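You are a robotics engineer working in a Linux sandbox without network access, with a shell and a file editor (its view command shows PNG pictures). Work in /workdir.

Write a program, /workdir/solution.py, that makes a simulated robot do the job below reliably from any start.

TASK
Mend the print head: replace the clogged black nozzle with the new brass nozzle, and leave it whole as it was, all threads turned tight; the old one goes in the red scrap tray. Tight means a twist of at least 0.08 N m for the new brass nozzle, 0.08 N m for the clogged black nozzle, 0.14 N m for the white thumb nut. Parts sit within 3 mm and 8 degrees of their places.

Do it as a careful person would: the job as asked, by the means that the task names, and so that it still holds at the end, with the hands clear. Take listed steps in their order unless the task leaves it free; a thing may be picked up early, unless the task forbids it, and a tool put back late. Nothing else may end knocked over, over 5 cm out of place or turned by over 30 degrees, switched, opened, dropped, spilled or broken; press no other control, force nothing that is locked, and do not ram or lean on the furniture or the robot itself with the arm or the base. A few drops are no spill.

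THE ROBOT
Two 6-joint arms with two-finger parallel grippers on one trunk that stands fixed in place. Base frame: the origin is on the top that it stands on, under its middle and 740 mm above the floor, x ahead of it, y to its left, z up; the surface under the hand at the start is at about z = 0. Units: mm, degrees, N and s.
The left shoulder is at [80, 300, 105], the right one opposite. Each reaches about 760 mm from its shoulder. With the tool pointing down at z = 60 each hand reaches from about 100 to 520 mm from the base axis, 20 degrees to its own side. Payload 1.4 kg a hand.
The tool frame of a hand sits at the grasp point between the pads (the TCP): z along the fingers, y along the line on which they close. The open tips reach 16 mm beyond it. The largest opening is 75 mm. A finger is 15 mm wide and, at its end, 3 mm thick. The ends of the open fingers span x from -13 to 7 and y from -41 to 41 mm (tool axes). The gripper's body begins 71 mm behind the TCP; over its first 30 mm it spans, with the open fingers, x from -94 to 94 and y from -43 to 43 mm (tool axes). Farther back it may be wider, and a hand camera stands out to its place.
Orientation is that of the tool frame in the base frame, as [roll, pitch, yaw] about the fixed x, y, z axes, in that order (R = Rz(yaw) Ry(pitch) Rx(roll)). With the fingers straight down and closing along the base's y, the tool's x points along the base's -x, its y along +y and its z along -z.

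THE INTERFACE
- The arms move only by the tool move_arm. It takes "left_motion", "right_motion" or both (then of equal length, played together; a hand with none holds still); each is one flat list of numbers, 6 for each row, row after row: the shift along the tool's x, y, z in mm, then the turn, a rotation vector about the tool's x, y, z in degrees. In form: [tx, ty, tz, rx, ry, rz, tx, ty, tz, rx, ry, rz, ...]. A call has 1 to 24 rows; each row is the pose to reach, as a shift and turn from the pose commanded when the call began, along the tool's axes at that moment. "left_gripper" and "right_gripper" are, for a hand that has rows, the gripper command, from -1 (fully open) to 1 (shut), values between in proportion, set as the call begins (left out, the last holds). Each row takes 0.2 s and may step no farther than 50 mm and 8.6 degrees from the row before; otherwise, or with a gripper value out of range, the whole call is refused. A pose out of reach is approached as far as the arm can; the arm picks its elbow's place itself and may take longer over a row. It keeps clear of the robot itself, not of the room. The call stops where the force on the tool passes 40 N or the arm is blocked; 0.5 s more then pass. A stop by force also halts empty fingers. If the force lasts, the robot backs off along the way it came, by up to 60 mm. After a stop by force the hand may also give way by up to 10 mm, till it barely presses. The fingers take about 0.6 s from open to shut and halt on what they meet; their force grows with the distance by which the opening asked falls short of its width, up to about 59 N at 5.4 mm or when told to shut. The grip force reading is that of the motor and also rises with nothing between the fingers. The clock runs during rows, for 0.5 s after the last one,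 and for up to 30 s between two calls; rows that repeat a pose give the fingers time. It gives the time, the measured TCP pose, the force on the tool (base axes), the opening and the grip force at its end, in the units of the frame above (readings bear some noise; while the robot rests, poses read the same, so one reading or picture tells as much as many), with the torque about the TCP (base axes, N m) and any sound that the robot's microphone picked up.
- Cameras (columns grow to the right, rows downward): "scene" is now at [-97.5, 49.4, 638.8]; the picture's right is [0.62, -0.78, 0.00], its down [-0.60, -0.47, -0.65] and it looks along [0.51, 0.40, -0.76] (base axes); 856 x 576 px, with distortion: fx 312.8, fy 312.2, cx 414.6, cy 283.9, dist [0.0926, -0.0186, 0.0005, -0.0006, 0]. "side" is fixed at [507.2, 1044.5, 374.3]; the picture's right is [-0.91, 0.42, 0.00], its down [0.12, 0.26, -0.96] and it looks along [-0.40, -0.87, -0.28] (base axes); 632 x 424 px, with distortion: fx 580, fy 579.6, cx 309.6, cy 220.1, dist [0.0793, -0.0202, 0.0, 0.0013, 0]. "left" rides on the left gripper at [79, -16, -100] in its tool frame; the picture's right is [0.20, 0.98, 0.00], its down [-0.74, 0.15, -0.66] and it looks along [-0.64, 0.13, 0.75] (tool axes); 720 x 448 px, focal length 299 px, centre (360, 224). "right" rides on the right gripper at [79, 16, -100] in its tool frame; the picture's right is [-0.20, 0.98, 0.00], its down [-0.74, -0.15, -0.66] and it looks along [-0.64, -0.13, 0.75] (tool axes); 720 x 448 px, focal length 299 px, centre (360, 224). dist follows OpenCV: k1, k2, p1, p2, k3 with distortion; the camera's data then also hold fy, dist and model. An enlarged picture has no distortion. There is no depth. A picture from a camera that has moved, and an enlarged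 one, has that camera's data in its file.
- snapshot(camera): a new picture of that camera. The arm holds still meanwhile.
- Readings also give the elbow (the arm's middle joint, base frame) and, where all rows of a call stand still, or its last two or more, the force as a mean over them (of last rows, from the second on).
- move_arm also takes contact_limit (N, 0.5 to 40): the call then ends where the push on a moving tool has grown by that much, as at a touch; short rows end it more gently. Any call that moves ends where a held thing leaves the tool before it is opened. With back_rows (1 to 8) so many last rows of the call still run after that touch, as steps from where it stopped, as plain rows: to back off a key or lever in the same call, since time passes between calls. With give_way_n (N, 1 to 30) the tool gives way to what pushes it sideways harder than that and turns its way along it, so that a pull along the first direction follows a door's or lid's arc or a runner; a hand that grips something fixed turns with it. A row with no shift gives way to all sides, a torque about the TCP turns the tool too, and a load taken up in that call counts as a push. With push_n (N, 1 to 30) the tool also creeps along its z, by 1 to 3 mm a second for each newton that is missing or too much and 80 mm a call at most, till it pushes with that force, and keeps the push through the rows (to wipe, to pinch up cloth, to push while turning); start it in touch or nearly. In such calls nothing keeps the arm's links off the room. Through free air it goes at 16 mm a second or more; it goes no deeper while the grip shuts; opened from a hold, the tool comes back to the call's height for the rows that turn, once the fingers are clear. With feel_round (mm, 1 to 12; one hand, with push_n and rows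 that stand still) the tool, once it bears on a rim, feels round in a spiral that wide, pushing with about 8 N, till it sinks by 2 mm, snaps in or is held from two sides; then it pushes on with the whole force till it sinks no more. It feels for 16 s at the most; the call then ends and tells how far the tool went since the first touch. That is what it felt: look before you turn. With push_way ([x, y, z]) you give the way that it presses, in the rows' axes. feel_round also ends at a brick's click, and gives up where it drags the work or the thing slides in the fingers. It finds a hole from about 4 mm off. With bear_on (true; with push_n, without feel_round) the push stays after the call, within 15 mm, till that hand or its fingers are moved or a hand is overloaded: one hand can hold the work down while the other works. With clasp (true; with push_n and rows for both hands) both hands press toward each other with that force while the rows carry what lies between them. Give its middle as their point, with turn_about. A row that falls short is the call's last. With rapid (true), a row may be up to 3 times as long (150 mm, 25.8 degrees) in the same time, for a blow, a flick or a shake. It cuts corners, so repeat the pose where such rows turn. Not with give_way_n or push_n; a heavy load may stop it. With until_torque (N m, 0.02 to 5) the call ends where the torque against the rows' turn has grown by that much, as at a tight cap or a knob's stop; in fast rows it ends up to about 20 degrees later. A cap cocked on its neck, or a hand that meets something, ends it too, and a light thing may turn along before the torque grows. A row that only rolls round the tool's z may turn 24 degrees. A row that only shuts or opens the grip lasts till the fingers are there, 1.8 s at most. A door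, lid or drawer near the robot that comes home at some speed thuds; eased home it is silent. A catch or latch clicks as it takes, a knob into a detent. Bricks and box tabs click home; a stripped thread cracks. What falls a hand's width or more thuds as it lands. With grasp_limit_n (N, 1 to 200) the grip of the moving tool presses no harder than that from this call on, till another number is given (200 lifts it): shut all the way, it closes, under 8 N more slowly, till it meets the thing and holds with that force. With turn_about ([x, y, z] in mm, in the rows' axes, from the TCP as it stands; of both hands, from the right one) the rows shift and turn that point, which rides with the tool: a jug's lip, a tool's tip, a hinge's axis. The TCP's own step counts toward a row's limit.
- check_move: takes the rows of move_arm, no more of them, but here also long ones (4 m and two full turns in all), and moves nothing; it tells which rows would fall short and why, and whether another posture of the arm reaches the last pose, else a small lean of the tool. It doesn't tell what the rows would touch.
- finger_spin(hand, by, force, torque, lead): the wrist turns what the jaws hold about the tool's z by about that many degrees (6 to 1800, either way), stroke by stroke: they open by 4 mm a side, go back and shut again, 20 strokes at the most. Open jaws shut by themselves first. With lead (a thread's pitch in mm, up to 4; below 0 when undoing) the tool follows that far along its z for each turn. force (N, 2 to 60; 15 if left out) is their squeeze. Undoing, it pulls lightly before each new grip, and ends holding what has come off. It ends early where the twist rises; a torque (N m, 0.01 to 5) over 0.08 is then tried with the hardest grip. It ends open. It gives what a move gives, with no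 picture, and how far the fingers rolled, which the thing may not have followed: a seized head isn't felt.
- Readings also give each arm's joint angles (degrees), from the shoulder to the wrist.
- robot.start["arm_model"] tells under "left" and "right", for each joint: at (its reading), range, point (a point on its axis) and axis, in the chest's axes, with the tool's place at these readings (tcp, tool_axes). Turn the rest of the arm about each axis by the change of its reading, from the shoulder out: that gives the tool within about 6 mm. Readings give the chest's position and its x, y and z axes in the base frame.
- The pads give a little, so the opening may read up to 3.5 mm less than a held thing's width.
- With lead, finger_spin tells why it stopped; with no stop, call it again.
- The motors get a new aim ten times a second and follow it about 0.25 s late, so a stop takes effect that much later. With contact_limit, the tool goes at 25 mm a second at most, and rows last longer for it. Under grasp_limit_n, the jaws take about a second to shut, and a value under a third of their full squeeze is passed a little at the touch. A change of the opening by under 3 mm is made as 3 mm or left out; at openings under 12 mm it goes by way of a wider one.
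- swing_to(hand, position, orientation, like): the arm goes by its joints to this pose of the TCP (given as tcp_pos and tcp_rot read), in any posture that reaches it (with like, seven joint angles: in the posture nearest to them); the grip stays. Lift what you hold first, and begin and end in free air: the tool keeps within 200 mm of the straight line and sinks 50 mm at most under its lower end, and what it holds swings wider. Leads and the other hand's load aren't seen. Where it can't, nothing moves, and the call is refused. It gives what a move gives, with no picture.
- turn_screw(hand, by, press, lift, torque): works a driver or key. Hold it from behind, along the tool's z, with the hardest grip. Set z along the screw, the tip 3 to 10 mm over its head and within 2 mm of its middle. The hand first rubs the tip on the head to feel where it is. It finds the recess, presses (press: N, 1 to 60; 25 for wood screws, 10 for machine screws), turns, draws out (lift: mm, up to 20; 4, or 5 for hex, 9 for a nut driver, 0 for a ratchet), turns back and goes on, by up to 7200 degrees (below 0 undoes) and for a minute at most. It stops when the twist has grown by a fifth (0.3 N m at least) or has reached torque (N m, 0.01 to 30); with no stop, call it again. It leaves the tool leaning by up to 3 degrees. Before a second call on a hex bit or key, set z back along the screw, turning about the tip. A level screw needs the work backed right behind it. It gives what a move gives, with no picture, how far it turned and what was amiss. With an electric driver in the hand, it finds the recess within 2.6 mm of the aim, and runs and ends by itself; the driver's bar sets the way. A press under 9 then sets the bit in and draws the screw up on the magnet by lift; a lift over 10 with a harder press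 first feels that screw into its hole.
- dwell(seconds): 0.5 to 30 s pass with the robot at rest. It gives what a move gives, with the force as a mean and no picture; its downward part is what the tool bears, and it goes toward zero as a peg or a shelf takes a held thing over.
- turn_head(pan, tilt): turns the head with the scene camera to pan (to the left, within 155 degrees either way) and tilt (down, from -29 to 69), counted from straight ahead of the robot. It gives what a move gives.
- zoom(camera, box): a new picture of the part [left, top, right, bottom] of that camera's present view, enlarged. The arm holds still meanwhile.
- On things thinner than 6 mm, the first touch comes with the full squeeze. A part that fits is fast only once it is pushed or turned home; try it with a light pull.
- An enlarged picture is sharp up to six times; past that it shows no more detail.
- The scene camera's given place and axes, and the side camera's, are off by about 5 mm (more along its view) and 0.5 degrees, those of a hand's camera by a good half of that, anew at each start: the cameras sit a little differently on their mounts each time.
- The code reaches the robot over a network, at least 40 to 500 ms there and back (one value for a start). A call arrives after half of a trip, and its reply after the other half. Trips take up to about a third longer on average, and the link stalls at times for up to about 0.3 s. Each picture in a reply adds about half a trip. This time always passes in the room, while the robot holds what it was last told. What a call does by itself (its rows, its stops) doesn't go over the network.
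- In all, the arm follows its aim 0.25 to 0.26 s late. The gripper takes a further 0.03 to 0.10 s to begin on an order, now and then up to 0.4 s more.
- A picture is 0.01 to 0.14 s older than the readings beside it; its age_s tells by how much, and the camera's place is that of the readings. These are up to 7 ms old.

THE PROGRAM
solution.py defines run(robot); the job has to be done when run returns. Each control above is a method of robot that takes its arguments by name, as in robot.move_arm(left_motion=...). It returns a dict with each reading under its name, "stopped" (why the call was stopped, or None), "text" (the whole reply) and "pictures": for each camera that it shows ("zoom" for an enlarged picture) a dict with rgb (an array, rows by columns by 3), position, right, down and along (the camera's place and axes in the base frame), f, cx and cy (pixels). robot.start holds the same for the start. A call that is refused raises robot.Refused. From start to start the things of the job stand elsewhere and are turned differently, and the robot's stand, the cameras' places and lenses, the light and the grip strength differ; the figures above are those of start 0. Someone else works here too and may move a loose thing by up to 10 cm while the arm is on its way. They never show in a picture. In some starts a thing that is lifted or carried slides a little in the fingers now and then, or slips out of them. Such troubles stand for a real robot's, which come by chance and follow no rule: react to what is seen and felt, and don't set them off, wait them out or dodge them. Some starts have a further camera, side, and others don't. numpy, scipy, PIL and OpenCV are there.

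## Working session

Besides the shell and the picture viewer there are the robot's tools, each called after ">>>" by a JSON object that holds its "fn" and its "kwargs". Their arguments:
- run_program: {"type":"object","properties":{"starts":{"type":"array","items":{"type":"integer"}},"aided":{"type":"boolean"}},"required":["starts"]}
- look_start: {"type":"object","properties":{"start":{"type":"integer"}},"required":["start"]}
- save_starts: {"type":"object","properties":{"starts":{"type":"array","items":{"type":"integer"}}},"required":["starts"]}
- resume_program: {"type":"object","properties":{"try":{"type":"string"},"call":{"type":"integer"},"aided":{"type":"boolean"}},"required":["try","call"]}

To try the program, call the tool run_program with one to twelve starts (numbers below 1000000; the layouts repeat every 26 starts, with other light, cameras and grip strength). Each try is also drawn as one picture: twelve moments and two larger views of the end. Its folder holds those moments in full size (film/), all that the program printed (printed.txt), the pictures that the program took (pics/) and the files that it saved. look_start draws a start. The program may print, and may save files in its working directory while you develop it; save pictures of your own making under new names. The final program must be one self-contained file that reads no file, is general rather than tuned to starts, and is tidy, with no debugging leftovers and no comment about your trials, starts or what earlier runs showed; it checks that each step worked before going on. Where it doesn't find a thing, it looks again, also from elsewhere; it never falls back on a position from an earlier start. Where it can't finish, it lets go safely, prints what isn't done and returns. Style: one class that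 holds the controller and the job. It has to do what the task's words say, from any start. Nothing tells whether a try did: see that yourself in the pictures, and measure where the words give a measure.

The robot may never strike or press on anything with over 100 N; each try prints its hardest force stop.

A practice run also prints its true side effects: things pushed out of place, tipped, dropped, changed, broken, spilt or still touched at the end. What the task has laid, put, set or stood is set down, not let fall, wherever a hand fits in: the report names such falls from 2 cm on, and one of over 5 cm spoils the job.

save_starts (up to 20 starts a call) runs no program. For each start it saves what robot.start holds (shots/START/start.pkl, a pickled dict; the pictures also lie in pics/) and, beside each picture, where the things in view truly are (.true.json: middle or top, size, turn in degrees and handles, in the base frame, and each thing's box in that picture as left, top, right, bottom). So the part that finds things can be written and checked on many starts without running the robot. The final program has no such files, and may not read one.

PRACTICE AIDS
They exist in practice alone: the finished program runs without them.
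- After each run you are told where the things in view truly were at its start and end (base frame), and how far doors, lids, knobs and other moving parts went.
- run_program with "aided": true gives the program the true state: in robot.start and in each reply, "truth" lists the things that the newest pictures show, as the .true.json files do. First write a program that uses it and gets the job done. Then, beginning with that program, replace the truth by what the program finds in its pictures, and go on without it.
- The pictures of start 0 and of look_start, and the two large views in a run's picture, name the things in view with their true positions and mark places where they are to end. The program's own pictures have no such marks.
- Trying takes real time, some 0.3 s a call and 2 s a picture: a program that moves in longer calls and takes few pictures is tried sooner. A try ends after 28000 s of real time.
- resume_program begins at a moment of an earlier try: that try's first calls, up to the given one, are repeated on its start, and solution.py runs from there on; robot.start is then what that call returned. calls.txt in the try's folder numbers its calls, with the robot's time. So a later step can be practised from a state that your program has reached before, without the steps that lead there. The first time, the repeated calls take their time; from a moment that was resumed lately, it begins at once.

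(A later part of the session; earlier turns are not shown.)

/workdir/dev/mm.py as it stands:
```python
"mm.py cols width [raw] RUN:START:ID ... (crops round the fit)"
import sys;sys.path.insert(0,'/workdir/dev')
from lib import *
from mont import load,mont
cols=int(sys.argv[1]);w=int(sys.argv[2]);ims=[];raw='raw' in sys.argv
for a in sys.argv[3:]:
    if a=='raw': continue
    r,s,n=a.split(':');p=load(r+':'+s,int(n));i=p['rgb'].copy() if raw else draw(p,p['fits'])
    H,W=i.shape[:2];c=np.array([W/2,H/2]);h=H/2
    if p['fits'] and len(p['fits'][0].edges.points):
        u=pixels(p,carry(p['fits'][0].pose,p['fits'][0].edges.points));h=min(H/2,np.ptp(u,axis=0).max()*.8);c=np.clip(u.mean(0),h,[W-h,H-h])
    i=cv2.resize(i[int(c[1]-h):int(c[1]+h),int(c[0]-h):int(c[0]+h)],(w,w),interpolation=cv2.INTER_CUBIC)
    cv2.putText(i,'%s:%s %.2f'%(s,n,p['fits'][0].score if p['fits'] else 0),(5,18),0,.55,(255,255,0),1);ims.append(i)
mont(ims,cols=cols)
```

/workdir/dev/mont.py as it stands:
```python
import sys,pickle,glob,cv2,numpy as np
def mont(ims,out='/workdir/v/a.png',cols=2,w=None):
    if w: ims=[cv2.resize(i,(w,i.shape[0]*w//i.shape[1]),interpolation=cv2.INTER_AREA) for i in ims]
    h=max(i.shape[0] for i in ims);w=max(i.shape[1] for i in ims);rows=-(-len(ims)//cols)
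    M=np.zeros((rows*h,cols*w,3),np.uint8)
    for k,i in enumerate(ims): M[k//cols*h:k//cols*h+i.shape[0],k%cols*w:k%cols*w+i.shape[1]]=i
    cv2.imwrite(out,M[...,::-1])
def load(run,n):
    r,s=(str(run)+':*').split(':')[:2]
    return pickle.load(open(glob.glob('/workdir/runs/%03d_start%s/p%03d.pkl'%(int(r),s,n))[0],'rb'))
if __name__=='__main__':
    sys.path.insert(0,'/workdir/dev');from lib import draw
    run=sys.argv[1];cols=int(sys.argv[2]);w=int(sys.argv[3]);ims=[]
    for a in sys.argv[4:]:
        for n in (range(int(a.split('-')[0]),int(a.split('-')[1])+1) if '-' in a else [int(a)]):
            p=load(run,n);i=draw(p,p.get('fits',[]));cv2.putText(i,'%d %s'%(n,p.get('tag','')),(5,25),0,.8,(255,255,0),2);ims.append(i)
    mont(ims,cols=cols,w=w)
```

>>> {"fn": "run_program", "kwargs": {"starts": [130,135,136,33,138,145,146,147,151,152,153,155]}}

```text
start 130: the program ran to its end; ended at 441 s after 248 calls; force stops 0; side effects: none; picture: runs/037_start130/film.png
truly, at the start (base frame, mm): fan duct middle [146.0, 175.0, 90.0], turned -135.0 degrees; new brass nozzle middle [185.0, 87.0, 9.0], turned 135.0 degrees; heater sock middle [158.0, 187.0, 80.0], turned -135.0 degrees; white thumb nut middle [128.0, 158.0, 105.0], turned -135.0 degrees; clogged black nozzle middle [158.0, 187.0, 86.0], turned -135.0 degrees; red scrap tray inside top [322.0, 431.0, 4.0], turned -124.0 degrees; red scrap tray middle [322.0, 431.0, 14.0], turned -124.0 degrees; print head leaflet middle [356.0, 17.0, 133.0], turned -126.0 degrees; brass brush middle [52.0, -505.0, 9.0], turned -123.0 degrees
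truly, at the end (base frame, mm): fan duct middle [290.0, 228.0, 5.0], turned -20.0 degrees; new brass nozzle middle [206.0, 90.0, 9.0], turned -50.0 degrees; heater sock middle [330.0, 298.0, 14.0], turned -60.0 degrees; white thumb nut middle [246.0, 128.0, 7.0], turned -160.0 degrees; clogged black nozzle middle [322.0, 435.0, 13.0], turned -123.0 degrees; red scrap tray inside top [324.0, 429.0, 4.0], turned -124.0 degrees; print head leaflet middle [356.0, 17.0, 133.0], turned -126.0 degrees; nozzle stand middle [-7.0, 114.0, 9.0], turned -159.0 degrees; red scrap tray middle [324.0, 429.0, 14.0], turned -124.0 degrees; brass brush middle [52.0, -505.0, 9.0], turned -123.0 degrees
Try 1 with the new nozzle: there is no room to set the new nozzle down.
Try 2 with the new nozzle: there is no room to set the new nozzle down.
Try 3 with the new nozzle: there is no room to set the new nozzle down.
Try 4 with the new nozzle: there is no room to set the new nozzle down.
Try 5 with the new nozzle: there is no room to set the new nozzle down.
Try 6 with the new nozzle: there is no room to set the new nozzle down.
Try 7 with the new nozzle: there is no room to set the new nozzle down.
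Try 8 with the new nozzle: there is no room to set the new nozzle down.
Not done: install the new nozzle, install the heater sock, install the fan duct, install the thumb nut.

start 135: the program ran to its end; ended at 1003 s after 518 calls; force stops 0; side effects: none; picture: runs/037_start135/film.png
truly, at the start (base frame, mm): fan duct middle [320.0, -349.0, 90.0], turned -45.0 degrees; new brass nozzle middle [255.0, -415.0, 9.0], turned 68.0 degrees; heater sock middle [308.0, -337.0, 80.0], turned -45.0 degrees; white thumb nut middle [337.0, -367.0, 105.0], turned -45.0 degrees; clogged black nozzle middle [308.0, -337.0, 86.0], turned -45.0 degrees; red scrap tray inside top [61.0, -116.0, 4.0], turned -50.0 degrees; print head leaflet middle [553.0, -216.0, 133.0], turned -49.0 degrees; mug middle [180.0, 363.0, 48.0], turned 155.0 degrees; nozzle stand middle [365.0, -559.0, 9.0], turned -13.0 degrees; red scrap tray middle [61.0, -116.0, 14.0], turned -50.0 degrees
truly, at the end (base frame, mm): fan duct middle [319.0, -350.0, 90.0], turned -45.0 degrees; new brass nozzle middle [308.0, -337.0, 86.0], turned -164.0 degrees; heater sock middle [308.0, -337.0, 80.0], turned -100.0 degrees; white thumb nut middle [337.0, -367.0, 105.0], turned 135.0 degrees; clogged black nozzle middle [59.0, -110.0, 13.0], turned -52.0 degrees; red scrap tray inside top [64.0, -112.0, 4.0], turned -50.0 degrees; mug middle [180.0, 363.0, 48.0], turned 155.0 degrees; nozzle stand middle [365.0, -559.0, 9.0], turned -13.0 degrees; print head leaflet middle [553.0, -216.0, 133.0], turned -49.0 degrees; red scrap tray middle [64.0, -112.0, 14.0], turned -50.0 degrees
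The print head is mended and the old nozzle lies in the tray.

start 136: the program ran to its end; ended at 943 s after 481 calls; force stops 0; side effects: none; picture: runs/037_start136/film.png
truly, at the start (base frame, mm): fan duct middle [320.0, -349.0, 90.0], turned -45.0 degrees; new brass nozzle middle [505.0, -447.0, 9.0], turned 91.0 degrees; heater sock middle [308.0, -337.0, 80.0], turned -45.0 degrees; white thumb nut middle [337.0, -367.0, 105.0], turned -45.0 degrees; clogged black nozzle middle [308.0, -337.0, 86.0], turned -45.0 degrees; red scrap tray inside top [113.0, -99.0, 4.0], turned -44.0 degrees; print head leaflet middle [469.0, -140.0, 133.0], turned -32.0 degrees; mug middle [180.0, 363.0, 48.0], turned 155.0 degrees; nozzle stand middle [412.0, -571.0, 9.0], turned -25.0 degrees; red scrap tray middle [113.0, -99.0, 14.0], turned -44.0 degrees
truly, at the end (base frame, mm): fan duct middle [319.0, -349.0, 90.0], turned -45.0 degrees; new brass nozzle middle [308.0, -337.0, 86.0], turned -132.0 degrees; heater sock middle [308.0, -337.0, 80.0], turned -105.0 degrees; white thumb nut middle [337.0, -367.0, 105.0], turned 25.0 degrees; clogged black nozzle middle [143.0, -112.0, 14.0], turned 45.0 degrees; red scrap tray inside top [109.0, -93.0, 4.0], turned -44.0 degrees; mug middle [180.0, 363.0, 48.0], turned 155.0 degrees; nozzle stand middle [412.0, -571.0, 9.0], turned -25.0 degrees; print head leaflet middle [469.0, -140.0, 133.0], turned -32.0 degrees; red scrap tray middle [109.0, -93.0, 14.0], turned -44.0 degrees
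The print head is mended and the old nozzle lies in the tray.

start 33: the simulator could not run this start; take another

start 138: the program ran to its end; ended at 1115 s after 600 calls; force stops 0; side effects: none; picture: runs/037_start138/film.png
truly, at the start (base frame, mm): fan duct middle [320.0, -349.0, 90.0], turned -45.0 degrees; new brass nozzle middle [489.0, -458.0, 9.0], turned -27.0 degrees; heater sock middle [308.0, -337.0, 80.0], turned -45.0 degrees; white thumb nut middle [337.0, -367.0, 105.0], turned -45.0 degrees; red scrap tray inside top [140.0, -173.0, 4.0], turned -43.0 degrees; print head leaflet middle [510.0, -196.0, 133.0], turned -51.0 degrees; mug middle [180.0, 363.0, 48.0], turned 155.0 degrees; nozzle stand middle [412.0, -530.0, 9.0], turned -55.0 degrees; red scrap tray middle [140.0, -173.0, 14.0], turned -43.0 degrees
truly, at the end (base frame, mm): fan duct middle [319.0, -350.0, 90.0], turned -44.0 degrees; new brass nozzle middle [308.0, -337.0, 86.0], turned -135.0 degrees; heater sock middle [308.0, -337.0, 80.0], turned 76.0 degrees; white thumb nut middle [337.0, -367.0, 105.0], turned 135.0 degrees; clogged black nozzle middle [150.0, -170.0, 13.0], turned 34.0 degrees; red scrap tray inside top [137.0, -169.0, 4.0], turned -43.0 degrees; mug middle [180.0, 363.0, 48.0], turned 155.0 degrees; nozzle stand middle [412.0, -530.0, 9.0], turned -55.0 degrees; print head leaflet middle [513.0, -195.0, 133.0], turned -51.0 degrees; red scrap tray middle [137.0, -169.0, 14.0], turned -43.0 degrees
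Try 1 with the fan duct: the fan duct slipped out of the fingers.
Try 1 with the fan duct: the fan duct slipped out of the fingers.
The print head is mended and the old nozzle lies in the tray.

start 145: the program ran to its end; ended at 997 s after 501 calls; force stops 0; side effects: none; picture: runs/037_start145/film.png
truly, at the start (base frame, mm): fan duct middle [287.0, 317.0, 90.0], turned -135.0 degrees; new brass nozzle middle [380.0, 271.0, 9.0], turned -79.0 degrees; heater sock middle [299.0, 329.0, 80.0], turned -135.0 degrees; white thumb nut middle [269.0, 299.0, 105.0], turned -135.0 degrees; clogged black nozzle middle [299.0, 329.0, 86.0], turned -135.0 degrees; red scrap tray inside top [492.0, 474.0, 4.0], turned -155.0 degrees; print head leaflet middle [545.0, 162.0, 133.0], turned -133.0 degrees; brass brush middle [194.0, -363.0, 9.0], turned -123.0 degrees; red scrap tray middle [492.0, 474.0, 14.0], turned -155.0 degrees; nozzle stand middle [131.0, 178.0, 9.0], turned -165.0 degrees
truly, at the end (base frame, mm): fan duct middle [287.0, 317.0, 90.0], turned -135.0 degrees; new brass nozzle middle [299.0, 329.0, 86.0], turned 135.0 degrees; heater sock middle [299.0, 329.0, 80.0], turned 174.0 degrees; white thumb nut middle [269.0, 299.0, 105.0], turned -143.0 degrees; clogged black nozzle middle [497.0, 472.0, 13.0], turned 80.0 degrees; red scrap tray inside top [493.0, 474.0, 4.0], turned -155.0 degrees; brass brush middle [194.0, -363.0, 9.0], turned -123.0 degrees; nozzle stand middle [131.0, 178.0, 9.0], turned -165.0 degrees; print head leaflet middle [545.0, 162.0, 133.0], turned -133.0 degrees; red scrap tray middle [493.0, 474.0, 14.0], turned -155.0 degrees
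The print head is mended and the old nozzle lies in the tray.

start 146: the program ran to its end; ended at 1226 s after 565 calls; force stops 0; side effects: none; picture: runs/037_start146/film.png
truly, at the start (base frame, mm): fan duct middle [287.0, 317.0, 90.0], turned -135.0 degrees; new brass nozzle middle [131.0, 157.0, 9.0], turned -157.0 degrees; heater sock middle [299.0, 329.0, 80.0], turned -135.0 degrees; white thumb nut middle [269.0, 299.0, 105.0], turned -135.0 degrees; red scrap tray inside top [475.0, 547.0, 4.0], turned -105.0 degrees; print head leaflet middle [525.0, 193.0, 133.0], turned -127.0 degrees; brass brush middle [194.0, -363.0, 9.0], turned -123.0 degrees; nozzle stand middle [221.0, 200.0, 9.0], turned -170.0 degrees; red scrap tray middle [475.0, 547.0, 14.0], turned -105.0 degrees
truly, at the end (base frame, mm): fan duct middle [287.0, 316.0, 90.0], turned -135.0 degrees; new brass nozzle middle [299.0, 329.0, 86.0], turned 128.0 degrees; heater sock middle [299.0, 329.0, 80.0], turned 151.0 degrees; white thumb nut middle [269.0, 299.0, 105.0], turned 91.0 degrees; clogged black nozzle middle [473.0, 550.0, 13.0], turned 93.0 degrees; red scrap tray inside top [478.0, 548.0, 4.0], turned -105.0 degrees; nozzle stand middle [221.0, 200.0, 9.0], turned -170.0 degrees; brass brush middle [194.0, -363.0, 9.0], turned -123.0 degrees; print head leaflet middle [525.0, 193.0, 133.0], turned -127.0 degrees; red scrap tray middle [478.0, 548.0, 14.0], turned -105.0 degrees
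Try 1 with the heater sock: the heater sock does not go on.
The print head is mended and the old nozzle lies in the tray.

start 147: the program ran to its end; ended at 929 s after 527 calls; force stops 0; side effects: none; picture: runs/037_start147/film.png
truly, at the start (base frame, mm): fan duct middle [320.0, -349.0, 90.0], turned -45.0 degrees; new brass nozzle middle [303.0, -462.0, 9.0], turned -85.0 degrees; heater sock middle [308.0, -337.0, 80.0], turned -45.0 degrees; white thumb nut middle [337.0, -367.0, 105.0], turned -45.0 degrees; red scrap tray inside top [121.0, -103.0, 4.0], turned -7.0 degrees; mug middle [180.0, 363.0, 48.0], turned 155.0 degrees; print head leaflet middle [556.0, -169.0, 133.0], turned -28.0 degrees; nozzle stand middle [458.0, -487.0, 9.0], turned -50.0 degrees; red scrap tray middle [121.0, -103.0, 14.0], turned -7.0 degrees
truly, at the end (base frame, mm): fan duct middle [319.0, -350.0, 90.0], turned -45.0 degrees; new brass nozzle middle [308.0, -337.0, 86.0], turned 111.0 degrees; heater sock middle [308.0, -337.0, 80.0], turned -163.0 degrees; white thumb nut middle [337.0, -367.0, 105.0], turned -21.0 degrees; clogged black nozzle middle [130.0, -99.0, 13.0], turned 39.0 degrees; red scrap tray inside top [117.0, -95.0, 4.0], turned -7.0 degrees; mug middle [180.0, 363.0, 48.0], turned 155.0 degrees; nozzle stand middle [458.0, -487.0, 9.0], turned -50.0 degrees; print head leaflet middle [556.0, -169.0, 133.0], turned -28.0 degrees; red scrap tray middle [117.0, -95.0, 14.0], turned -7.0 degrees
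The print head is mended and the old nozzle lies in the tray.

start 151: the program ran to its end; ended at 1087 s after 530 calls; force stops 0; side effects: none; picture: runs/037_start151/film.png
truly, at the start (base frame, mm): fan duct middle [320.0, -349.0, 90.0], turned -45.0 degrees; new brass nozzle middle [443.0, -331.0, 9.0], turned 149.0 degrees; heater sock middle [308.0, -337.0, 80.0], turned -45.0 degrees; white thumb nut middle [337.0, -367.0, 105.0], turned -45.0 degrees; clogged black nozzle middle [308.0, -337.0, 86.0], turned -45.0 degrees; red scrap tray inside top [299.0, -223.0, 4.0], turned -29.0 degrees; red scrap tray middle [299.0, -223.0, 14.0], turned -29.0 degrees; mug middle [180.0, 363.0, 48.0], turned 155.0 degrees; print head leaflet middle [545.0, -173.0, 133.0], turned -35.0 degrees; nozzle stand middle [274.0, -487.0, 9.0], turned -69.0 degrees
truly, at the end (base frame, mm): fan duct middle [320.0, -350.0, 90.0], turned -45.0 degrees; new brass nozzle middle [308.0, -337.0, 86.0], turned -138.0 degrees; heater sock middle [308.0, -337.0, 80.0], turned -32.0 degrees; white thumb nut middle [337.0, -367.0, 105.0], turned -158.0 degrees; clogged black nozzle middle [295.0, -218.0, 13.0], turned 44.0 degrees; red scrap tray inside top [302.0, -225.0, 4.0], turned -29.0 degrees; mug middle [180.0, 363.0, 48.0], turned 155.0 degrees; nozzle stand middle [274.0, -487.0, 9.0], turned -69.0 degrees; red scrap tray middle [302.0, -225.0, 14.0], turned -29.0 degrees; print head leaflet middle [545.0, -173.0, 133.0], turned -35.0 degrees
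The print head is mended and the old nozzle lies in the tray.

start 152: the program ran to its end; ended at 1171 s after 665 calls; force stops 0; side effects: none; picture: runs/037_start152/film.png
truly, at the start (base frame, mm): fan duct middle [320.0, -349.0, 90.0], turned -45.0 degrees; new brass nozzle middle [479.0, -508.0, 9.0], turned -155.0 degrees; heater sock middle [308.0, -337.0, 80.0], turned -45.0 degrees; white thumb nut middle [337.0, -367.0, 105.0], turned -45.0 degrees; clogged black nozzle middle [308.0, -337.0, 86.0], turned -45.0 degrees; red scrap tray inside top [216.0, -82.0, 4.0], turned -46.0 degrees; print head leaflet middle [545.0, -205.0, 133.0], turned -61.0 degrees; mug middle [180.0, 363.0, 48.0], turned 155.0 degrees; nozzle stand middle [320.0, -469.0, 9.0], turned -49.0 degrees; red scrap tray middle [216.0, -82.0, 14.0], turned -46.0 degrees
truly, at the end (base frame, mm): fan duct middle [319.0, -349.0, 90.0], turned -45.0 degrees; new brass nozzle middle [308.0, -337.0, 86.0], turned -98.0 degrees; heater sock middle [308.0, -337.0, 80.0], turned 106.0 degrees; white thumb nut middle [337.0, -367.0, 104.0], turned -117.0 degrees; clogged black nozzle middle [216.0, -82.0, 13.0], turned -76.0 degrees; red scrap tray inside top [218.0, -81.0, 4.0], turned -46.0 degrees; nozzle stand middle [320.0, -469.0, 9.0], turned -49.0 degrees; mug middle [180.0, 363.0, 48.0], turned 155.0 degrees; print head leaflet middle [545.0, -205.0, 133.0], turned -61.0 degrees; red scrap tray middle [218.0, -81.0, 14.0], turned -46.0 degrees
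Try 1 with the new nozzle: the new nozzle is no longer where it was.
Try 2 with the new nozzle: the new nozzle is no longer where it was.
The print head is mended and the old nozzle lies in the tray.

start 153: the program ran to its end; ended at 1174 s after 537 calls; force stops 0; side effects: none; picture: runs/037_start153/film.png
truly, at the start (base frame, mm): fan duct middle [320.0, -349.0, 90.0], turned -45.0 degrees; new brass nozzle middle [475.0, -388.0, 9.0], turned -37.0 degrees; heater sock middle [308.0, -337.0, 80.0], turned -45.0 degrees; white thumb nut middle [337.0, -367.0, 105.0], turned -45.0 degrees; clogged black nozzle middle [308.0, -337.0, 86.0], turned -45.0 degrees; red scrap tray inside top [106.0, -105.0, 4.0], turned -5.0 degrees; print head leaflet middle [520.0, -172.0, 133.0], turned -35.0 degrees; mug middle [180.0, 363.0, 48.0], turned 155.0 degrees; nozzle stand middle [521.0, -491.0, 9.0], turned -29.0 degrees; red scrap tray middle [106.0, -105.0, 14.0], turned -5.0 degrees
truly, at the end (base frame, mm): fan duct middle [319.0, -349.0, 90.0], turned -45.0 degrees; new brass nozzle middle [308.0, -337.0, 86.0], turned -136.0 degrees; heater sock middle [308.0, -337.0, 80.0], turned 81.0 degrees; white thumb nut middle [337.0, -367.0, 105.0], turned -112.0 degrees; clogged black nozzle middle [122.0, -97.0, 13.0], turned 54.0 degrees; red scrap tray inside top [105.0, -104.0, 4.0], turned -5.0 degrees; mug middle [180.0, 363.0, 48.0], turned 155.0 degrees; nozzle stand middle [521.0, -491.0, 9.0], turned -29.0 degrees; print head leaflet middle [520.0, -172.0, 133.0], turned -35.0 degrees; red scrap tray middle [105.0, -104.0, 14.0], turned -5.0 degrees
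Try 1 with the old nozzle: the old nozzle is not in the tray.
The print head is mended and the old nozzle lies in the tray.

start 155: the program ran to its end; ended at 981 s after 554 calls; force stops 0; side effects: none; picture: runs/037_start155/film.png
truly, at the start (base frame, mm): fan duct middle [320.0, -349.0, 90.0], turned -45.0 degrees; new brass nozzle middle [355.0, -576.0, 9.0], turned 33.0 degrees; heater sock middle [308.0, -337.0, 80.0], turned -45.0 degrees; white thumb nut middle [337.0, -367.0, 105.0], turned -45.0 degrees; clogged black nozzle middle [308.0, -337.0, 86.0], turned -45.0 degrees; red scrap tray inside top [128.0, -101.0, 4.0], turned -8.0 degrees; print head leaflet middle [452.0, -207.0, 133.0], turned -40.0 degrees; mug middle [180.0, 363.0, 48.0], turned 155.0 degrees; nozzle stand middle [321.0, -463.0, 9.0], turned -19.0 degrees; red scrap tray middle [128.0, -101.0, 14.0], turned -8.0 degrees
truly, at the end (base frame, mm): fan duct middle [319.0, -350.0, 90.0], turned -45.0 degrees; new brass nozzle middle [308.0, -337.0, 86.0], turned -135.0 degrees; heater sock middle [308.0, -337.0, 80.0], turned -84.0 degrees; white thumb nut middle [337.0, -367.0, 104.0], turned 28.0 degrees; clogged black nozzle middle [137.0, -101.0, 13.0], turned 34.0 degrees; red scrap tray inside top [127.0, -97.0, 4.0], turned -8.0 degrees; nozzle stand middle [321.0, -463.0, 9.0], turned -19.0 degrees; mug middle [180.0, 363.0, 48.0], turned 155.0 degrees; print head leaflet middle [452.0, -207.0, 133.0], turned -40.0 degrees; red scrap tray middle [127.0, -97.0, 14.0], turned -8.0 degrees
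Try 1 with the old nozzle: the old nozzle is not in the tray.
Try 1 with the new nozzle: the new nozzle is no longer where it was.
Try 1 with the thumb nut: the thumb nut is no longer where it was.
The print head is mended and the old nozzle lies in the tray.
```

```bash
cd /workdir; dev/sm 037 2>&1 | cut -c1-700
```

```text
037_start130 . . . L L L . | rem:thun x9 | rem:fand | rem:heas <pop> | rem:oldn x5 L | ins:newn LAY 
   !!#230 'there is no room to set the new nozzle down'
   | ins:newn LAY 
   !!#232 'there is no room to set the new nozzle down'
   | ins:newn LAY 
   !!#233 'there is no room to set the new nozzle down'
   LAY | ins:newn LAY 
   !!#234 'there is no room to set the new nozzle down'
   | ins:newn LAY 
   !!#234 'there is no room to set the new nozzle down'
   LAY | ins:newn LAY 
   !!#234 'there is no room to set the new nozzle down'
  
   min fingers 0.69@1 head 0.73@63 fitted 0.69@66 held 0.56@35 loose 0.60@86 
037_start135 . . . L L L . | rem:thun x10 | rem:fand | rem:heas <pop> | rem:oldn x6 L | ins:newn LAY put x6 | ins:heas put <snap> | ins:fand put | ins:thun put x11
   min fingers 0.49@1 head 0.55@243 fitted 0.57@125 held 0.43@144 loose 0.47@91 
037_start136 . . . L . L L . | rem:thun x10 | rem:fand | rem:heas <pop> | rem:oldn x5 L | ins:newn put x6 | ins:heas put <snap> | ins:fand put | ins:thun put x11
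   min fingers 0.55@1 head 0.58@148 fitted 0.61@120 held 0.35@137 loose 0.58@89 
037_start138 . . . L . L . L . | rem:thun x10 | rem:fand [STOP#141  the held thing left the tool; the commanded pose ] 
   !!#141 'the fan duct slipped out of the fingers'
   . | rem:fand | rem:heas <pop> | rem:oldn x6 L | ins:newn LAY put x6 | ins:heas [STOP#372  the held thing left the tool; the commanded pose ] put <snap> | ins:fand [STOP#420  the held thing left the tool; the commanded pose ] 
   !!#420 'the fan duct slipped out of the fingers'
   L | ins:fand put | ins:thun put x11
   min fingers 0.57@1 head 0.52@55 fitted 0.59@139 held 0.35@161 loose 0.53@110 
037_start145 . . . L . . . . L L . | rem:thun x10 | rem:fand | rem:heas <pop> | rem:oldn x5 L | ins:newn LAY put x6 | ins:heas put <snap> | ins:fand put | ins:thun put x11
   min fingers 0.58@1 head 0.56@124 fitted 0.60@125 held 0.38@137 loose 0.51@89 
037_start146 . . . L L L . | rem:thun x10 | rem:fand | rem:heas <pop> | rem:oldn x5 L | ins:newn put x6 | ins:heas put 
   !!#361 'the heater sock does not go on'
   | ins:heas put <snap> | ins:fand put | ins:thun put x11
   min fingers 0.53@4 head 0.56@134 fitted 0.57@117 held 0.40@145 loose 0.58@93 
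037_start147 . . . L L L . | rem:thun x10 | rem:fand | rem:heas <pop> | rem:oldn x6 L | ins:newn LAY put x6 | ins:heas [STOP#350  the held thing left the tool; the commanded pose ] put <snap> | ins:fand put | ins:thun put x11
   min fingers 0.56@1 head 0.56@90 fitted 0.59@124 held 0.38@152 loose 0.49@100 
037_start151 . . . L L L | rem:thun x10 | rem:fand | rem:heas <pop> | rem:oldn x6 L | ins:newn put x12 | ins:heas [STOP#356  the held thing left the tool; the commanded pose ] put <snap> | ins:fand put | ins:thun put x11
   min fingers 0.57@1 head 0.52@74 fitted 0.52@129 held 0.32@150 loose 0.55@89 
037_start152 . . . L . . . L L . | rem:thun x10 | rem:fand | rem:heas <pop> | rem:oldn x5 L | ins:newn LAY put x2 
   !!#311 'the new nozzle is no longer where it was'
   . L | ins:newn put 
   !!#351 'the new nozzle is no longer where it was'
   . L . . | ins:newn LAY put x6 | ins:heas [STOP#482  the held thing left the tool; the commanded pose ] put <snap> | ins:fand put | ins:thun put x11
   min fingers 0.56@1 head 0.58@329 fitted 0.09@158 held 0.35@138 loose 0.37@136 
037_start153 . . . L L . . L . | rem:thun x10 | rem:fand | rem:heas <pop> | rem:oldn x5 L 
   !!#230 'the old nozzle is not in the tray'
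   L | ins:newn LAY put x6 | ins:heas [STOP#359  the held thing left the tool; the commanded pose ] put <snap> | ins:fand put | ins:thun put x11
   min fingers 0.52@1 head 0.56@201 fitted 0.60@136 held 0.35@155 loose 0.55@96 
037_start155 . . . L . L L . | rem:thun x10 | rem:fand | rem:heas <pop> | rem:oldn x6 L 
   !!#226 'the old nozzle is not in the tray'
   L | ins:newn 
   !!#235 'the new nozzle is no longer where it was'
   L | ins:newn LAY put x6 | ins:heas put <snap> | ins:fand put | ins:thun 
   !!#442 'the thumb nut is no longer where it was'
   L | ins:thun put x11
   min fingers 0.60@1 head 0.54@263 fitted 0.60@124 held 0.34@145 loose 0.06@214 
```

```bash
cd /workdir; dev/lg 037_start152 | awk '/>> put_on/,/^#352 /' | grep -v "see_head" | cut -c1-190 | head -120 | grep -vE "^#[0-9]+ .* 7r ->" | head -100
```

```text
>> put_on new nozzle
CHECKPOINT put_on_278 call 278
#279 499s/617 24r -> p [0.7 -8.3 113.2] z [0.2 43.7] j6 -83 F [0.3 -1.3 1.7] Tz 0.05 w 16.8 26.1
 pic 107 see_held score 0.50 n 858 moved [-0.3 0.1 0.3 1.2 0.5 0 ] rel [1 -0.2 19.9 0.5 1.2]
 pic 109 see_held score 0.50 n 827 moved [-0.2 0.1 -0.1 0.3 0.2 0 ] rel [-0.6 1.7 14.4 0.2 -0.8]
 pic 111 see_held score 0.50 n 854 moved [-0.3 0.1 0 0.9 0.7 0 ] rel [0.3 1.6 16.8 0.5 0.3]
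 pic 113 see_held score 0.52 n 870 moved [-0.3 0 0.5 1.4 1.2 0 ] rel [-0.3 -0.5 14.5 0.2 0.7]
#287 513s/638 9r {'contact_limit': 13} -> p [-1.3 -6.8 97 ] z [0.6 45.1] j6 -81 F [-1.4 -0.2 6.4] Tz -0.02 w 16.8 26.9
 pic 115 see_held score 0.49 n 820 moved [0 0.1 -0.2 0.2 -1.1 0 ] rel [-0.1 0.8 4.7 2.2 -2.8]
#289 515s/642 1r {'gripper': 0.29} -> p [-0.6 -7.3 94.8] z [0.6 44.7] j6 -81 F [-0.7 -1.1 -0.6] Tz -0.05 w 26.9 0.0
#290 516s/643 6r -> p [1.1 -7.8 118 ] z [0.8 44.6] j6 -81 F [-0.2 0.3 -2.9] Tz -0.04 w 26.9 0.0
 pic 117 see_fitted score 0.53 n 972 at [-0.1 -0.1 91.8]
>> tighten new nozzle
CHECKPOINT tighten_291 call 291
#292 518s/645 1r {'gripper': 0.17} -> p [0.4 -7.5 119 ] z [1 44.6] j6 -82 F [0.3 -2.8 -0.5] Tz 0.01 w 30.7 0.0
#293 525s/651 24r -> p [-13.4 -2.7 206.6] z [16.5 36.9] j6 7 F [0.9 -0.8 -2.4] Tz -0.01 w 30.7 0.1
#294 530s/654 24r -> p [1.2 -5.3 133.7] z [0.4 4 ] j6 97 F [-3.9 -0.2 -3.1] Tz -0.03 w 30.7 0.1
#295 532s/654 3r -> p [2.2 -0.7 130.7] z [0.3 0.5] j6 105 F [-0.5 -0.5 0.9] Tz -0.06 w 30.7 0.1
 pic 119 see_fitted score 0.57 n 969 at [-0.1 -0.1 91.1]
 pic 121 see_fitted score 0.58 n 971 at [-0.1 -0.1 91 ]
 pic 123 see_fitted score 0.57 n 946 at [-0.2 -0.1 91.1]
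#301 540s/663 10r {'contact_limit': 12} -> p [0.8 -0.2 104.8] z [-0.1 0.1] j6 105 F [-0.9 0.5 1.8] Tz -0.01 w 30.7 0.0
 pic 125 see_fitted score 0.55 n 979 at [-0.1 0 91.4]
#303 546s/667 18r {'rapid': True} -> p [-2.2 0.9 103.8] z [0 0.1] j6 -103 F [2.8 -2.7 1.8] Tz 0.02 w 30.7 0.0
>> stroke new nozzle 1.83 -1.83 30.0
#304 546s/667 1r {'gripper': 0.17} -> p [-0.6 1 104 ] z [0 0.1] j6 -105 F [3.2 -2.2 0.7] Tz 0.05 w 30.7 0.1
#305 550s/669 14r {'rapid': True} -> p [1.2 -3.4 104 ] z [-0.2 -0.1] j6 102 F [3.6 1.8 0.7] Tz -0.03 w 30.7 0.1
 pic 127 see_fitted score 0.56 n 984 at [-0.1 0 91.6]
#307 552s/672 1r -> p [1.6 -0.5 103.9] z [-0.2 0.1] j6 105 F [4.9 1.3 1.9] Tz -0.05 w 30.7 0.0
#308 553s/673 1r {'grasp_limit_n': 30.0, 'gripper': 1.0} -> p [1.7 -0.7 103.7] z [-0.1 -0.1] j6 106 F [0.7 -0.3 -0.5] Tz -0.06 w 17.0 25.9
#309 557s/678 18r {'rapid': True} -> p [-1.8 3 105 ] z [-0.1 0.5] j6 -102 F [4 -1.3 2.9] Tz 0.05 w 17.0 26.0
>> stroke new nozzle 1.83 -1.83 30.0
#310 559s/679 1r {'gripper': 0.17} -> p [-1.5 3.4 104.7] z [-0.5 0.7] j6 -104 F [-1.5 0.5 -0.6] Tz -0.04 w 31.2 0.1
#311 562s/682 14r {'rapid': True} -> p [2.3 -2.1 103.9] z [0.5 0 ] j6 102 F [3.8 0.8 1.9] Tz -0.04 w 31.2 0.1
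 pic 129 see_fitted score 0.24 n 987 at [0 -0.1 89.9]
!! install Mishap('the new nozzle is no longer where it was')
>> recover new nozzle
#313 565s/684 6r -> p [2.4 -1.5 128 ] z [0.3 -0.2] j6 105 F [-3.2 0.6 -2.7] Tz -0.1 w 31.2 0.0
#314 566s/685 1r {'gripper': -0.6} -> p [1.9 -2.7 128.3] z [0.1 -0.4] j6 106 F [-0.7 0.5 -1.7] Tz -0.05 w 60.0 0.1
>> look_at 150.0
#315 569s/687 11r -> p [3.7 -41.9 149.8] z [0 -0.1] j6 71 F [-4.6 -0.2 -3.2] Tz 0.08 w 60.0 0.0
 pic 131 see_fitted score 0.30 n 1052 at [0 0 92.1]
#317 571s/690 1r {'gripper': -1.0} -> p [3.6 -42.3 150.4] z [0.1 -0.2] j6 71 F [-0.2 -0.1 -1.4] Tz 0.04 w 74.9 0.1
>> locate new nozzle
>> spot new nozzle
 pic 132 spot score 0.25 n 671 at [5.2 -107.1 23.4]
 pic 133 spot score 0.00 n 0 at [0.5 -0.1 9 ]
 pic 134 spot score 0.60 n 1194 at [1.9 7.3 89.6]
>> install new nozzle
CHECKPOINT install_321 call 321
>> fetch new nozzle
>> pick_up new nozzle
#322 581s/706 1r {'gripper': 0.15} -> p [3.6 -43.2 150.4] z [0.2 -0.1] j6 70 F [4.8 -1 2.6] Tz 0.01 w 32.2 0.1
#323 585s/708 13r -> p [0.6 2.6 122 ] z [4.7 36.4] j6 55 F [3.3 -1.8 2.9] Tz -0.01 w 32.2 0.1
 pic 135 see_loose score 0.38 n 1080 surprise [-0.4 2.5 -2.9 -0.4 0.1 0.2]
 pic 136 see_loose score 0.37 n 1072 surprise [0.1 -0.1 -0.1 -0.8 0 0 ]
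#327 592s/714 11r {'contact_limit': 12} -> p [2 5.5 97.3] z [4.6 36.9] j6 55 F [0.2 -0.9 2.2] Tz -0.03 w 32.2 0.0
 pic 137 see_loose score 0.42 n 960 surprise [-0.6 1.7 -6 4.2 0 0.2]
#329 593s/717 1r -> p [2.3 11.4 96.3] z [5.8 36.7] j6 51 F [3.2 -3.3 2.4] Tz 0.09 w 32.2 0.0
#330 595s/718 1r {'grasp_limit_n': 30.0, 'gripper': 1.0} -> p [4.4 11.2 96.4] z [6.6 36.4] j6 50 F [-2.5 2.7 -0.4] Tz 0.01 w 17.5 27.4
#331 597s/720 6r -> p [7 11.4 120.3] z [6.9 36.4] j6 50 F [-0.4 1.3 -4.1] Tz -0.01 w 17.5 27.1
 pic 138 see_held score 0.35 n 964 moved [-0.4 0 0.3 -0.1 -0.4 0 ] rel [7.4 15.5 27.6 76.7 63.7]
>> put_on new nozzle
CHECKPOINT put_on_332 call 332
#333 604s/728 24r -> p [-26.1 8 118.4] z [1.1 40.5] j6 -45 F [0.8 0.7 1.6] Tz 0.03 w 17.5 27.4
#334 607s/731 11r -> p [-0.4 -7 111 ] z [-0.2 43.5] j6 -82 F [0.8 -0.3 0.8] Tz 0.03 w 17.5 27.5
 pic 140 see_held score 0.35 n 882 moved [-0.4 0.1 0.2 -0.1 -1.9 0 ] rel [0.4 0.5 20.7 1.1 -0.9]
 pic 142 see_held score 0.38 n 969 moved [-0.3 0 0.4 -0.2 -0.4 0 ] rel [0.1 2.3 18.4 0.5 1 ]
 pic 144 see_held score 0.37 n 961 moved [-0.5 0.1 0.5 -0.1 0.5 0 ] rel [0.7 -0.4 13.8 -0.6 1.2]
 pic 146 see_held score 0.38 n 881 moved [-0.3 0 0.2 -0.5 -2.2 0 ] rel [-0.3 -1.3 10.6 1 -1.4]
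 pic 148 see_held score 0.37 n 967 moved [-0.3 0 0.3 0 -0.3 0 ] rel [-0.1 1.5 17.3 -0.4 0.5]
 pic 150 see_held score 0.37 n 958 moved [-0.2 0 0.1 -0.4 -1.1 0 ] rel [-0.5 -1 11.8 -0.1 -0.6]
 pic 152 see_held score 0.37 n 967 moved [-0.3 0 0.7 -0.2 -0.7 0 ] rel [0.4 0.9 15.7 0 0.2]
#348 631s/763 9r {'contact_limit': 13} -> p [-1.1 -5.6 95 ] z [-0.3 43.8] j6 -83 F [-0.9 -0.4 4.9] Tz -0.01 w 17.5 27.3
 pic 154 see_held score 0.37 n 936 moved [-0.3 0 0.4 -0.2 -1.6 0 ] rel [0.3 1.6 5.4 1.2 -1.1]
#350 634s/767 1r {'gripper': 0.27} -> p [-0.8 -5.8 95.4] z [-0.1 43.9] j6 -83 F [0 0.8 0.9] Tz -0.04 w 27.6 0.0
#351 635s/768 6r -> p [0.2 -6.2 116.4] z [0.2 43.6] j6 -83 F [0.6 -0.6 -3.5] Tz -0.01 w 27.6 0.1
 pic 156 see_fitted score 0.15 n 925 at [0 0 90.6]
!! install Mishap('the new nozzle is no longer where it was')
>> recover new nozzle
#353 638s/770 6r -> p [0.3 -7.1 141.5] z [0.2 43.6] j6 -83 F [0.1 0.2 -2.9] Tz -0.03 w 27.6 0.1
#354 639s/771 1r {'gripper': -0.6} -> p [0.3 -6.7 142.3] z [-0.1 43.5] j6 -83 F [1.4 -3.8 1 ] Tz 0.0 w 60.5 0.0
>> look_at 150.0
#355 643s/773 16r -> p [-2.1 42.6 150.5] z [0.1 0.4] j6 -107 F [-1.9 0.8 -3.6] Tz 0.05 w 60.5 0.1
 pic 158 see_fitted score 0.09 n 973 at [0 0 91.9]
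#357 645s/775 1r {'gripper': -1.0} -> p [-1.3 41.1 151 ] z [0.5 -0.1] j6 -107 F [-2.8 -0.2 -3.3] Tz 0.0 w 74.9 0.1
>> locate new nozzle
>> spot new nozzle
 pic 159 spot score 0.00 n 0 at [0.2 1 9 ]
>> look_at 140.0
#360 647s/777 3r -> p [-1.4 33 140.1] z [0.1 0.3] j6 -105 F [0.9 0.7 0.5] Tz -0.07 w 74.9 0.0
>> spot new nozzle
 pic 160 spot score 0.00 n 0 at [-0.5 0.9 9 ]
>> spot new nozzle 15.0
 pic 161 spot score 0.00 n 0 at [0 0 9.9]
>> look_at 140.0
#366 652s/785 9r -> p [24.6 170.2 140.9] z [-7.2 12.8] j6 -100 F [-6.6 0.5 -3.4] Tz -0.06 w 74.9 0.1
>> spot new nozzle
 pic 162 spot score 0.72 n 1132 at [30.9 123.6 9.4]
>> install new nozzle
```

```bash
cd /workdir; python3 dev/mm.py 6 250 037:152:115 037:152:117 037:152:127 037:152:129 037:152:131 037:152:134 037:152:138 037:152:154 037:152:156 037:152:158 037:151:129 037:151:135;  cp v/a.png v/b.png; python3 dev/mm.py 6 250 raw 037:152:115 037:152:117 037:152:127 037:152:129 037:152:131 037:152:134; python3 -c "
import cv2,numpy as np
cv2.imwrite('v/a.png',np.vstack([cv2.imread('v/a.png'),cv2.imread('v/b.png')]))"; dev/lg 037_start151 | awk '/>> put_on new/,/>> install heater/' | grep -E "see_fitted|see_held|stroke|Tz" | grep -E "see_fitted|see_held|18r|contact| 4r" | cut -c1-150 | head -50
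```

```text
 pic 95 see_held score 0.60 n 865 moved [0.1 0.5 -0.1 -0.4 0.9 0 ] rel [1.1 0.3 22.8 0.7 -1.3]
 pic 97 see_held score 0.64 n 872 moved [0 0.5 0.1 -0.3 1 0 ] rel [0.7 -0.1 17.7 1.3 -0.6]
 pic 99 see_held score 0.63 n 877 moved [0 0.4 0.2 -0.3 1.1 0 ] rel [-0.8 0.5 14 0.1 0.1]
 pic 101 see_held score 0.62 n 885 moved [0.1 0.4 -0.3 -0.5 1.3 0 ] rel [1.3 0 12.4 -0.1 0.2]
 pic 103 see_held score 0.62 n 880 moved [0.1 0.5 -0.2 -0.3 1.3 0 ] rel [-0.9 0 13.7 -0.4 0 ]
 pic 105 see_held score 0.63 n 880 moved [0.2 0.4 -0.4 -0.3 1.3 0 ] rel [1.7 -0.6 14 -0.1 0.3]
 pic 107 see_held score 0.61 n 882 moved [0 0.4 0.3 -0.3 1.1 0 ] rel [-1 -0.4 13.5 0.1 0.2]
#251 523s/645 9r {'contact_limit': 13} -> p [-0.7 -6.1 94.7] z [-0.1 47.7] j6 -83 F [-0.8 0.2 5 ] Tz -0.06 w 16.9 29.3
 pic 109 see_held score 0.63 n 886 moved [0 0.5 -0.3 -0.5 1.8 0 ] rel [-0.7 0.8 2.3 0.1 -0.5]
 pic 111 see_fitted score 0.53 n 1020 at [0 0.1 88.5]
 pic 113 see_fitted score 0.59 n 954 at [0 0.1 89.2]
 pic 115 see_fitted score 0.57 n 967 at [0 0.2 89.2]
 pic 117 see_fitted score 0.56 n 971 at [0 0.1 89.2]
#265 556s/671 10r {'contact_limit': 12} -> p [2.3 -0.9 101.6] z [0.2 -0.2] j6 105 F [0.8 -0.1 2.7] Tz 0.0 w 30.8 0.1
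 pic 119 see_fitted score 0.55 n 964 at [0 0.1 89.1]
#267 561s/676 18r {'rapid': True} -> p [-2.6 2.1 101.9] z [-0.1 0.3] j6 -103 F [3.6 -2 0.9] Tz 0.04 w 30.8 0.0
 pic 121 see_fitted score 0.57 n 1001 at [0 0.1 89.1]
#273 574s/689 18r {'rapid': True} -> p [-1.1 4.2 102.1] z [0 0.9] j6 -102 F [3 -0.8 1.2] Tz 0.09 w 16.7 29.3
 pic 123 see_fitted score 0.56 n 926 at [0 0 88.6]
#279 588s/701 18r {'rapid': True} -> p [-1.3 4 101.2] z [0.2 0.5] j6 -102 F [3.4 -2.2 1.4] Tz 0.09 w 16.6 29.9
 pic 125 see_fitted score 0.56 n 958 at [0 0 88]
#285 601s/712 18r {'rapid': True} -> p [-0.7 2.7 100.4] z [0.1 0.3] j6 -101 F [4.4 -1 1 ] Tz 0.04 w 16.6 29.9
 pic 127 see_fitted score 0.55 n 992 at [0 0.1 87.4]
#291 614s/725 18r {'rapid': True} -> p [-1.2 3.5 100.6] z [0.1 0.5] j6 -101 F [3.8 -1.1 3.8] Tz 0.09 w 16.7 30.0
 pic 129 see_fitted score 0.52 n 924 at [0 0 86.9]
#298 629s/738 18r {'rapid': True} -> p [-1 3 99.3] z [0.4 0.4] j6 -101 F [4.2 -1.9 0 ] Tz 0.19 w 16.7 29.2
 pic 131 see_fitted score 0.58 n 970 at [0.2 0.2 85.9]
#305 643s/751 18r {'rapid': True} -> p [-0.5 2.8 99 ] z [0.4 0.2] j6 -101 F [5.8 -2.2 0.6] Tz 0.18 w 16.7 27.8
 pic 133 see_fitted score 0.58 n 990 at [0.1 0.1 85.7]
#311 657s/762 18r {'rapid': True} -> p [-1.3 3.2 98.5] z [0.6 0.2] j6 -101 F [4.8 -2.9 2.8] Tz 0.18 w 16.7 29.7
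 pic 135 see_fitted score 0.58 n 975 at [0.1 0.2 85.6]
#317 670s/771 18r {'rapid': True} -> p [-1.5 4.3 99.2] z [0.4 0.3] j6 -101 F [3.5 -3.4 2 ] Tz 0.18 w 16.7 29.6
 pic 137 see_fitted score 0.59 n 925 at [0.1 0.2 86.1]
#324 684s/782 18r {'rapid': True} -> p [-1.4 3.7 99.1] z [0.3 0.1] j6 -101 F [3.7 -3.3 0.6] Tz 0.17 w 16.7 30.1
 pic 139 see_fitted score 0.57 n 972 at [0.1 0.1 86 ]
#330 698s/793 18r {'rapid': True} -> p [-1.1 2.7 99 ] z [0.6 0.2] j6 -101 F [4.6 -3 0.5] Tz 0.18 w 16.7 29.9
 pic 141 see_fitted score 0.57 n 962 at [0.1 0.1 85.9]
#337 712s/804 18r {'rapid': True} -> p [-0.9 2.7 98 ] z [0.2 0 ] j6 -102 F [4.3 -3.3 3.6] Tz 0.19 w 16.7 28.9
 pic 143 see_fitted score 0.61 n 922 at [0.1 -0.1 84.7]
#343 720s/812 4r {'rapid': True} -> p [-0.5 1 96.9] z [0.4 -0.3] j6 -101 F [5.7 -2.1 -0.9] Tz 0.2 w 16.7 28.8
 pic 145 see_fitted score 0.63 n 997 at [0 0 84.6]
```

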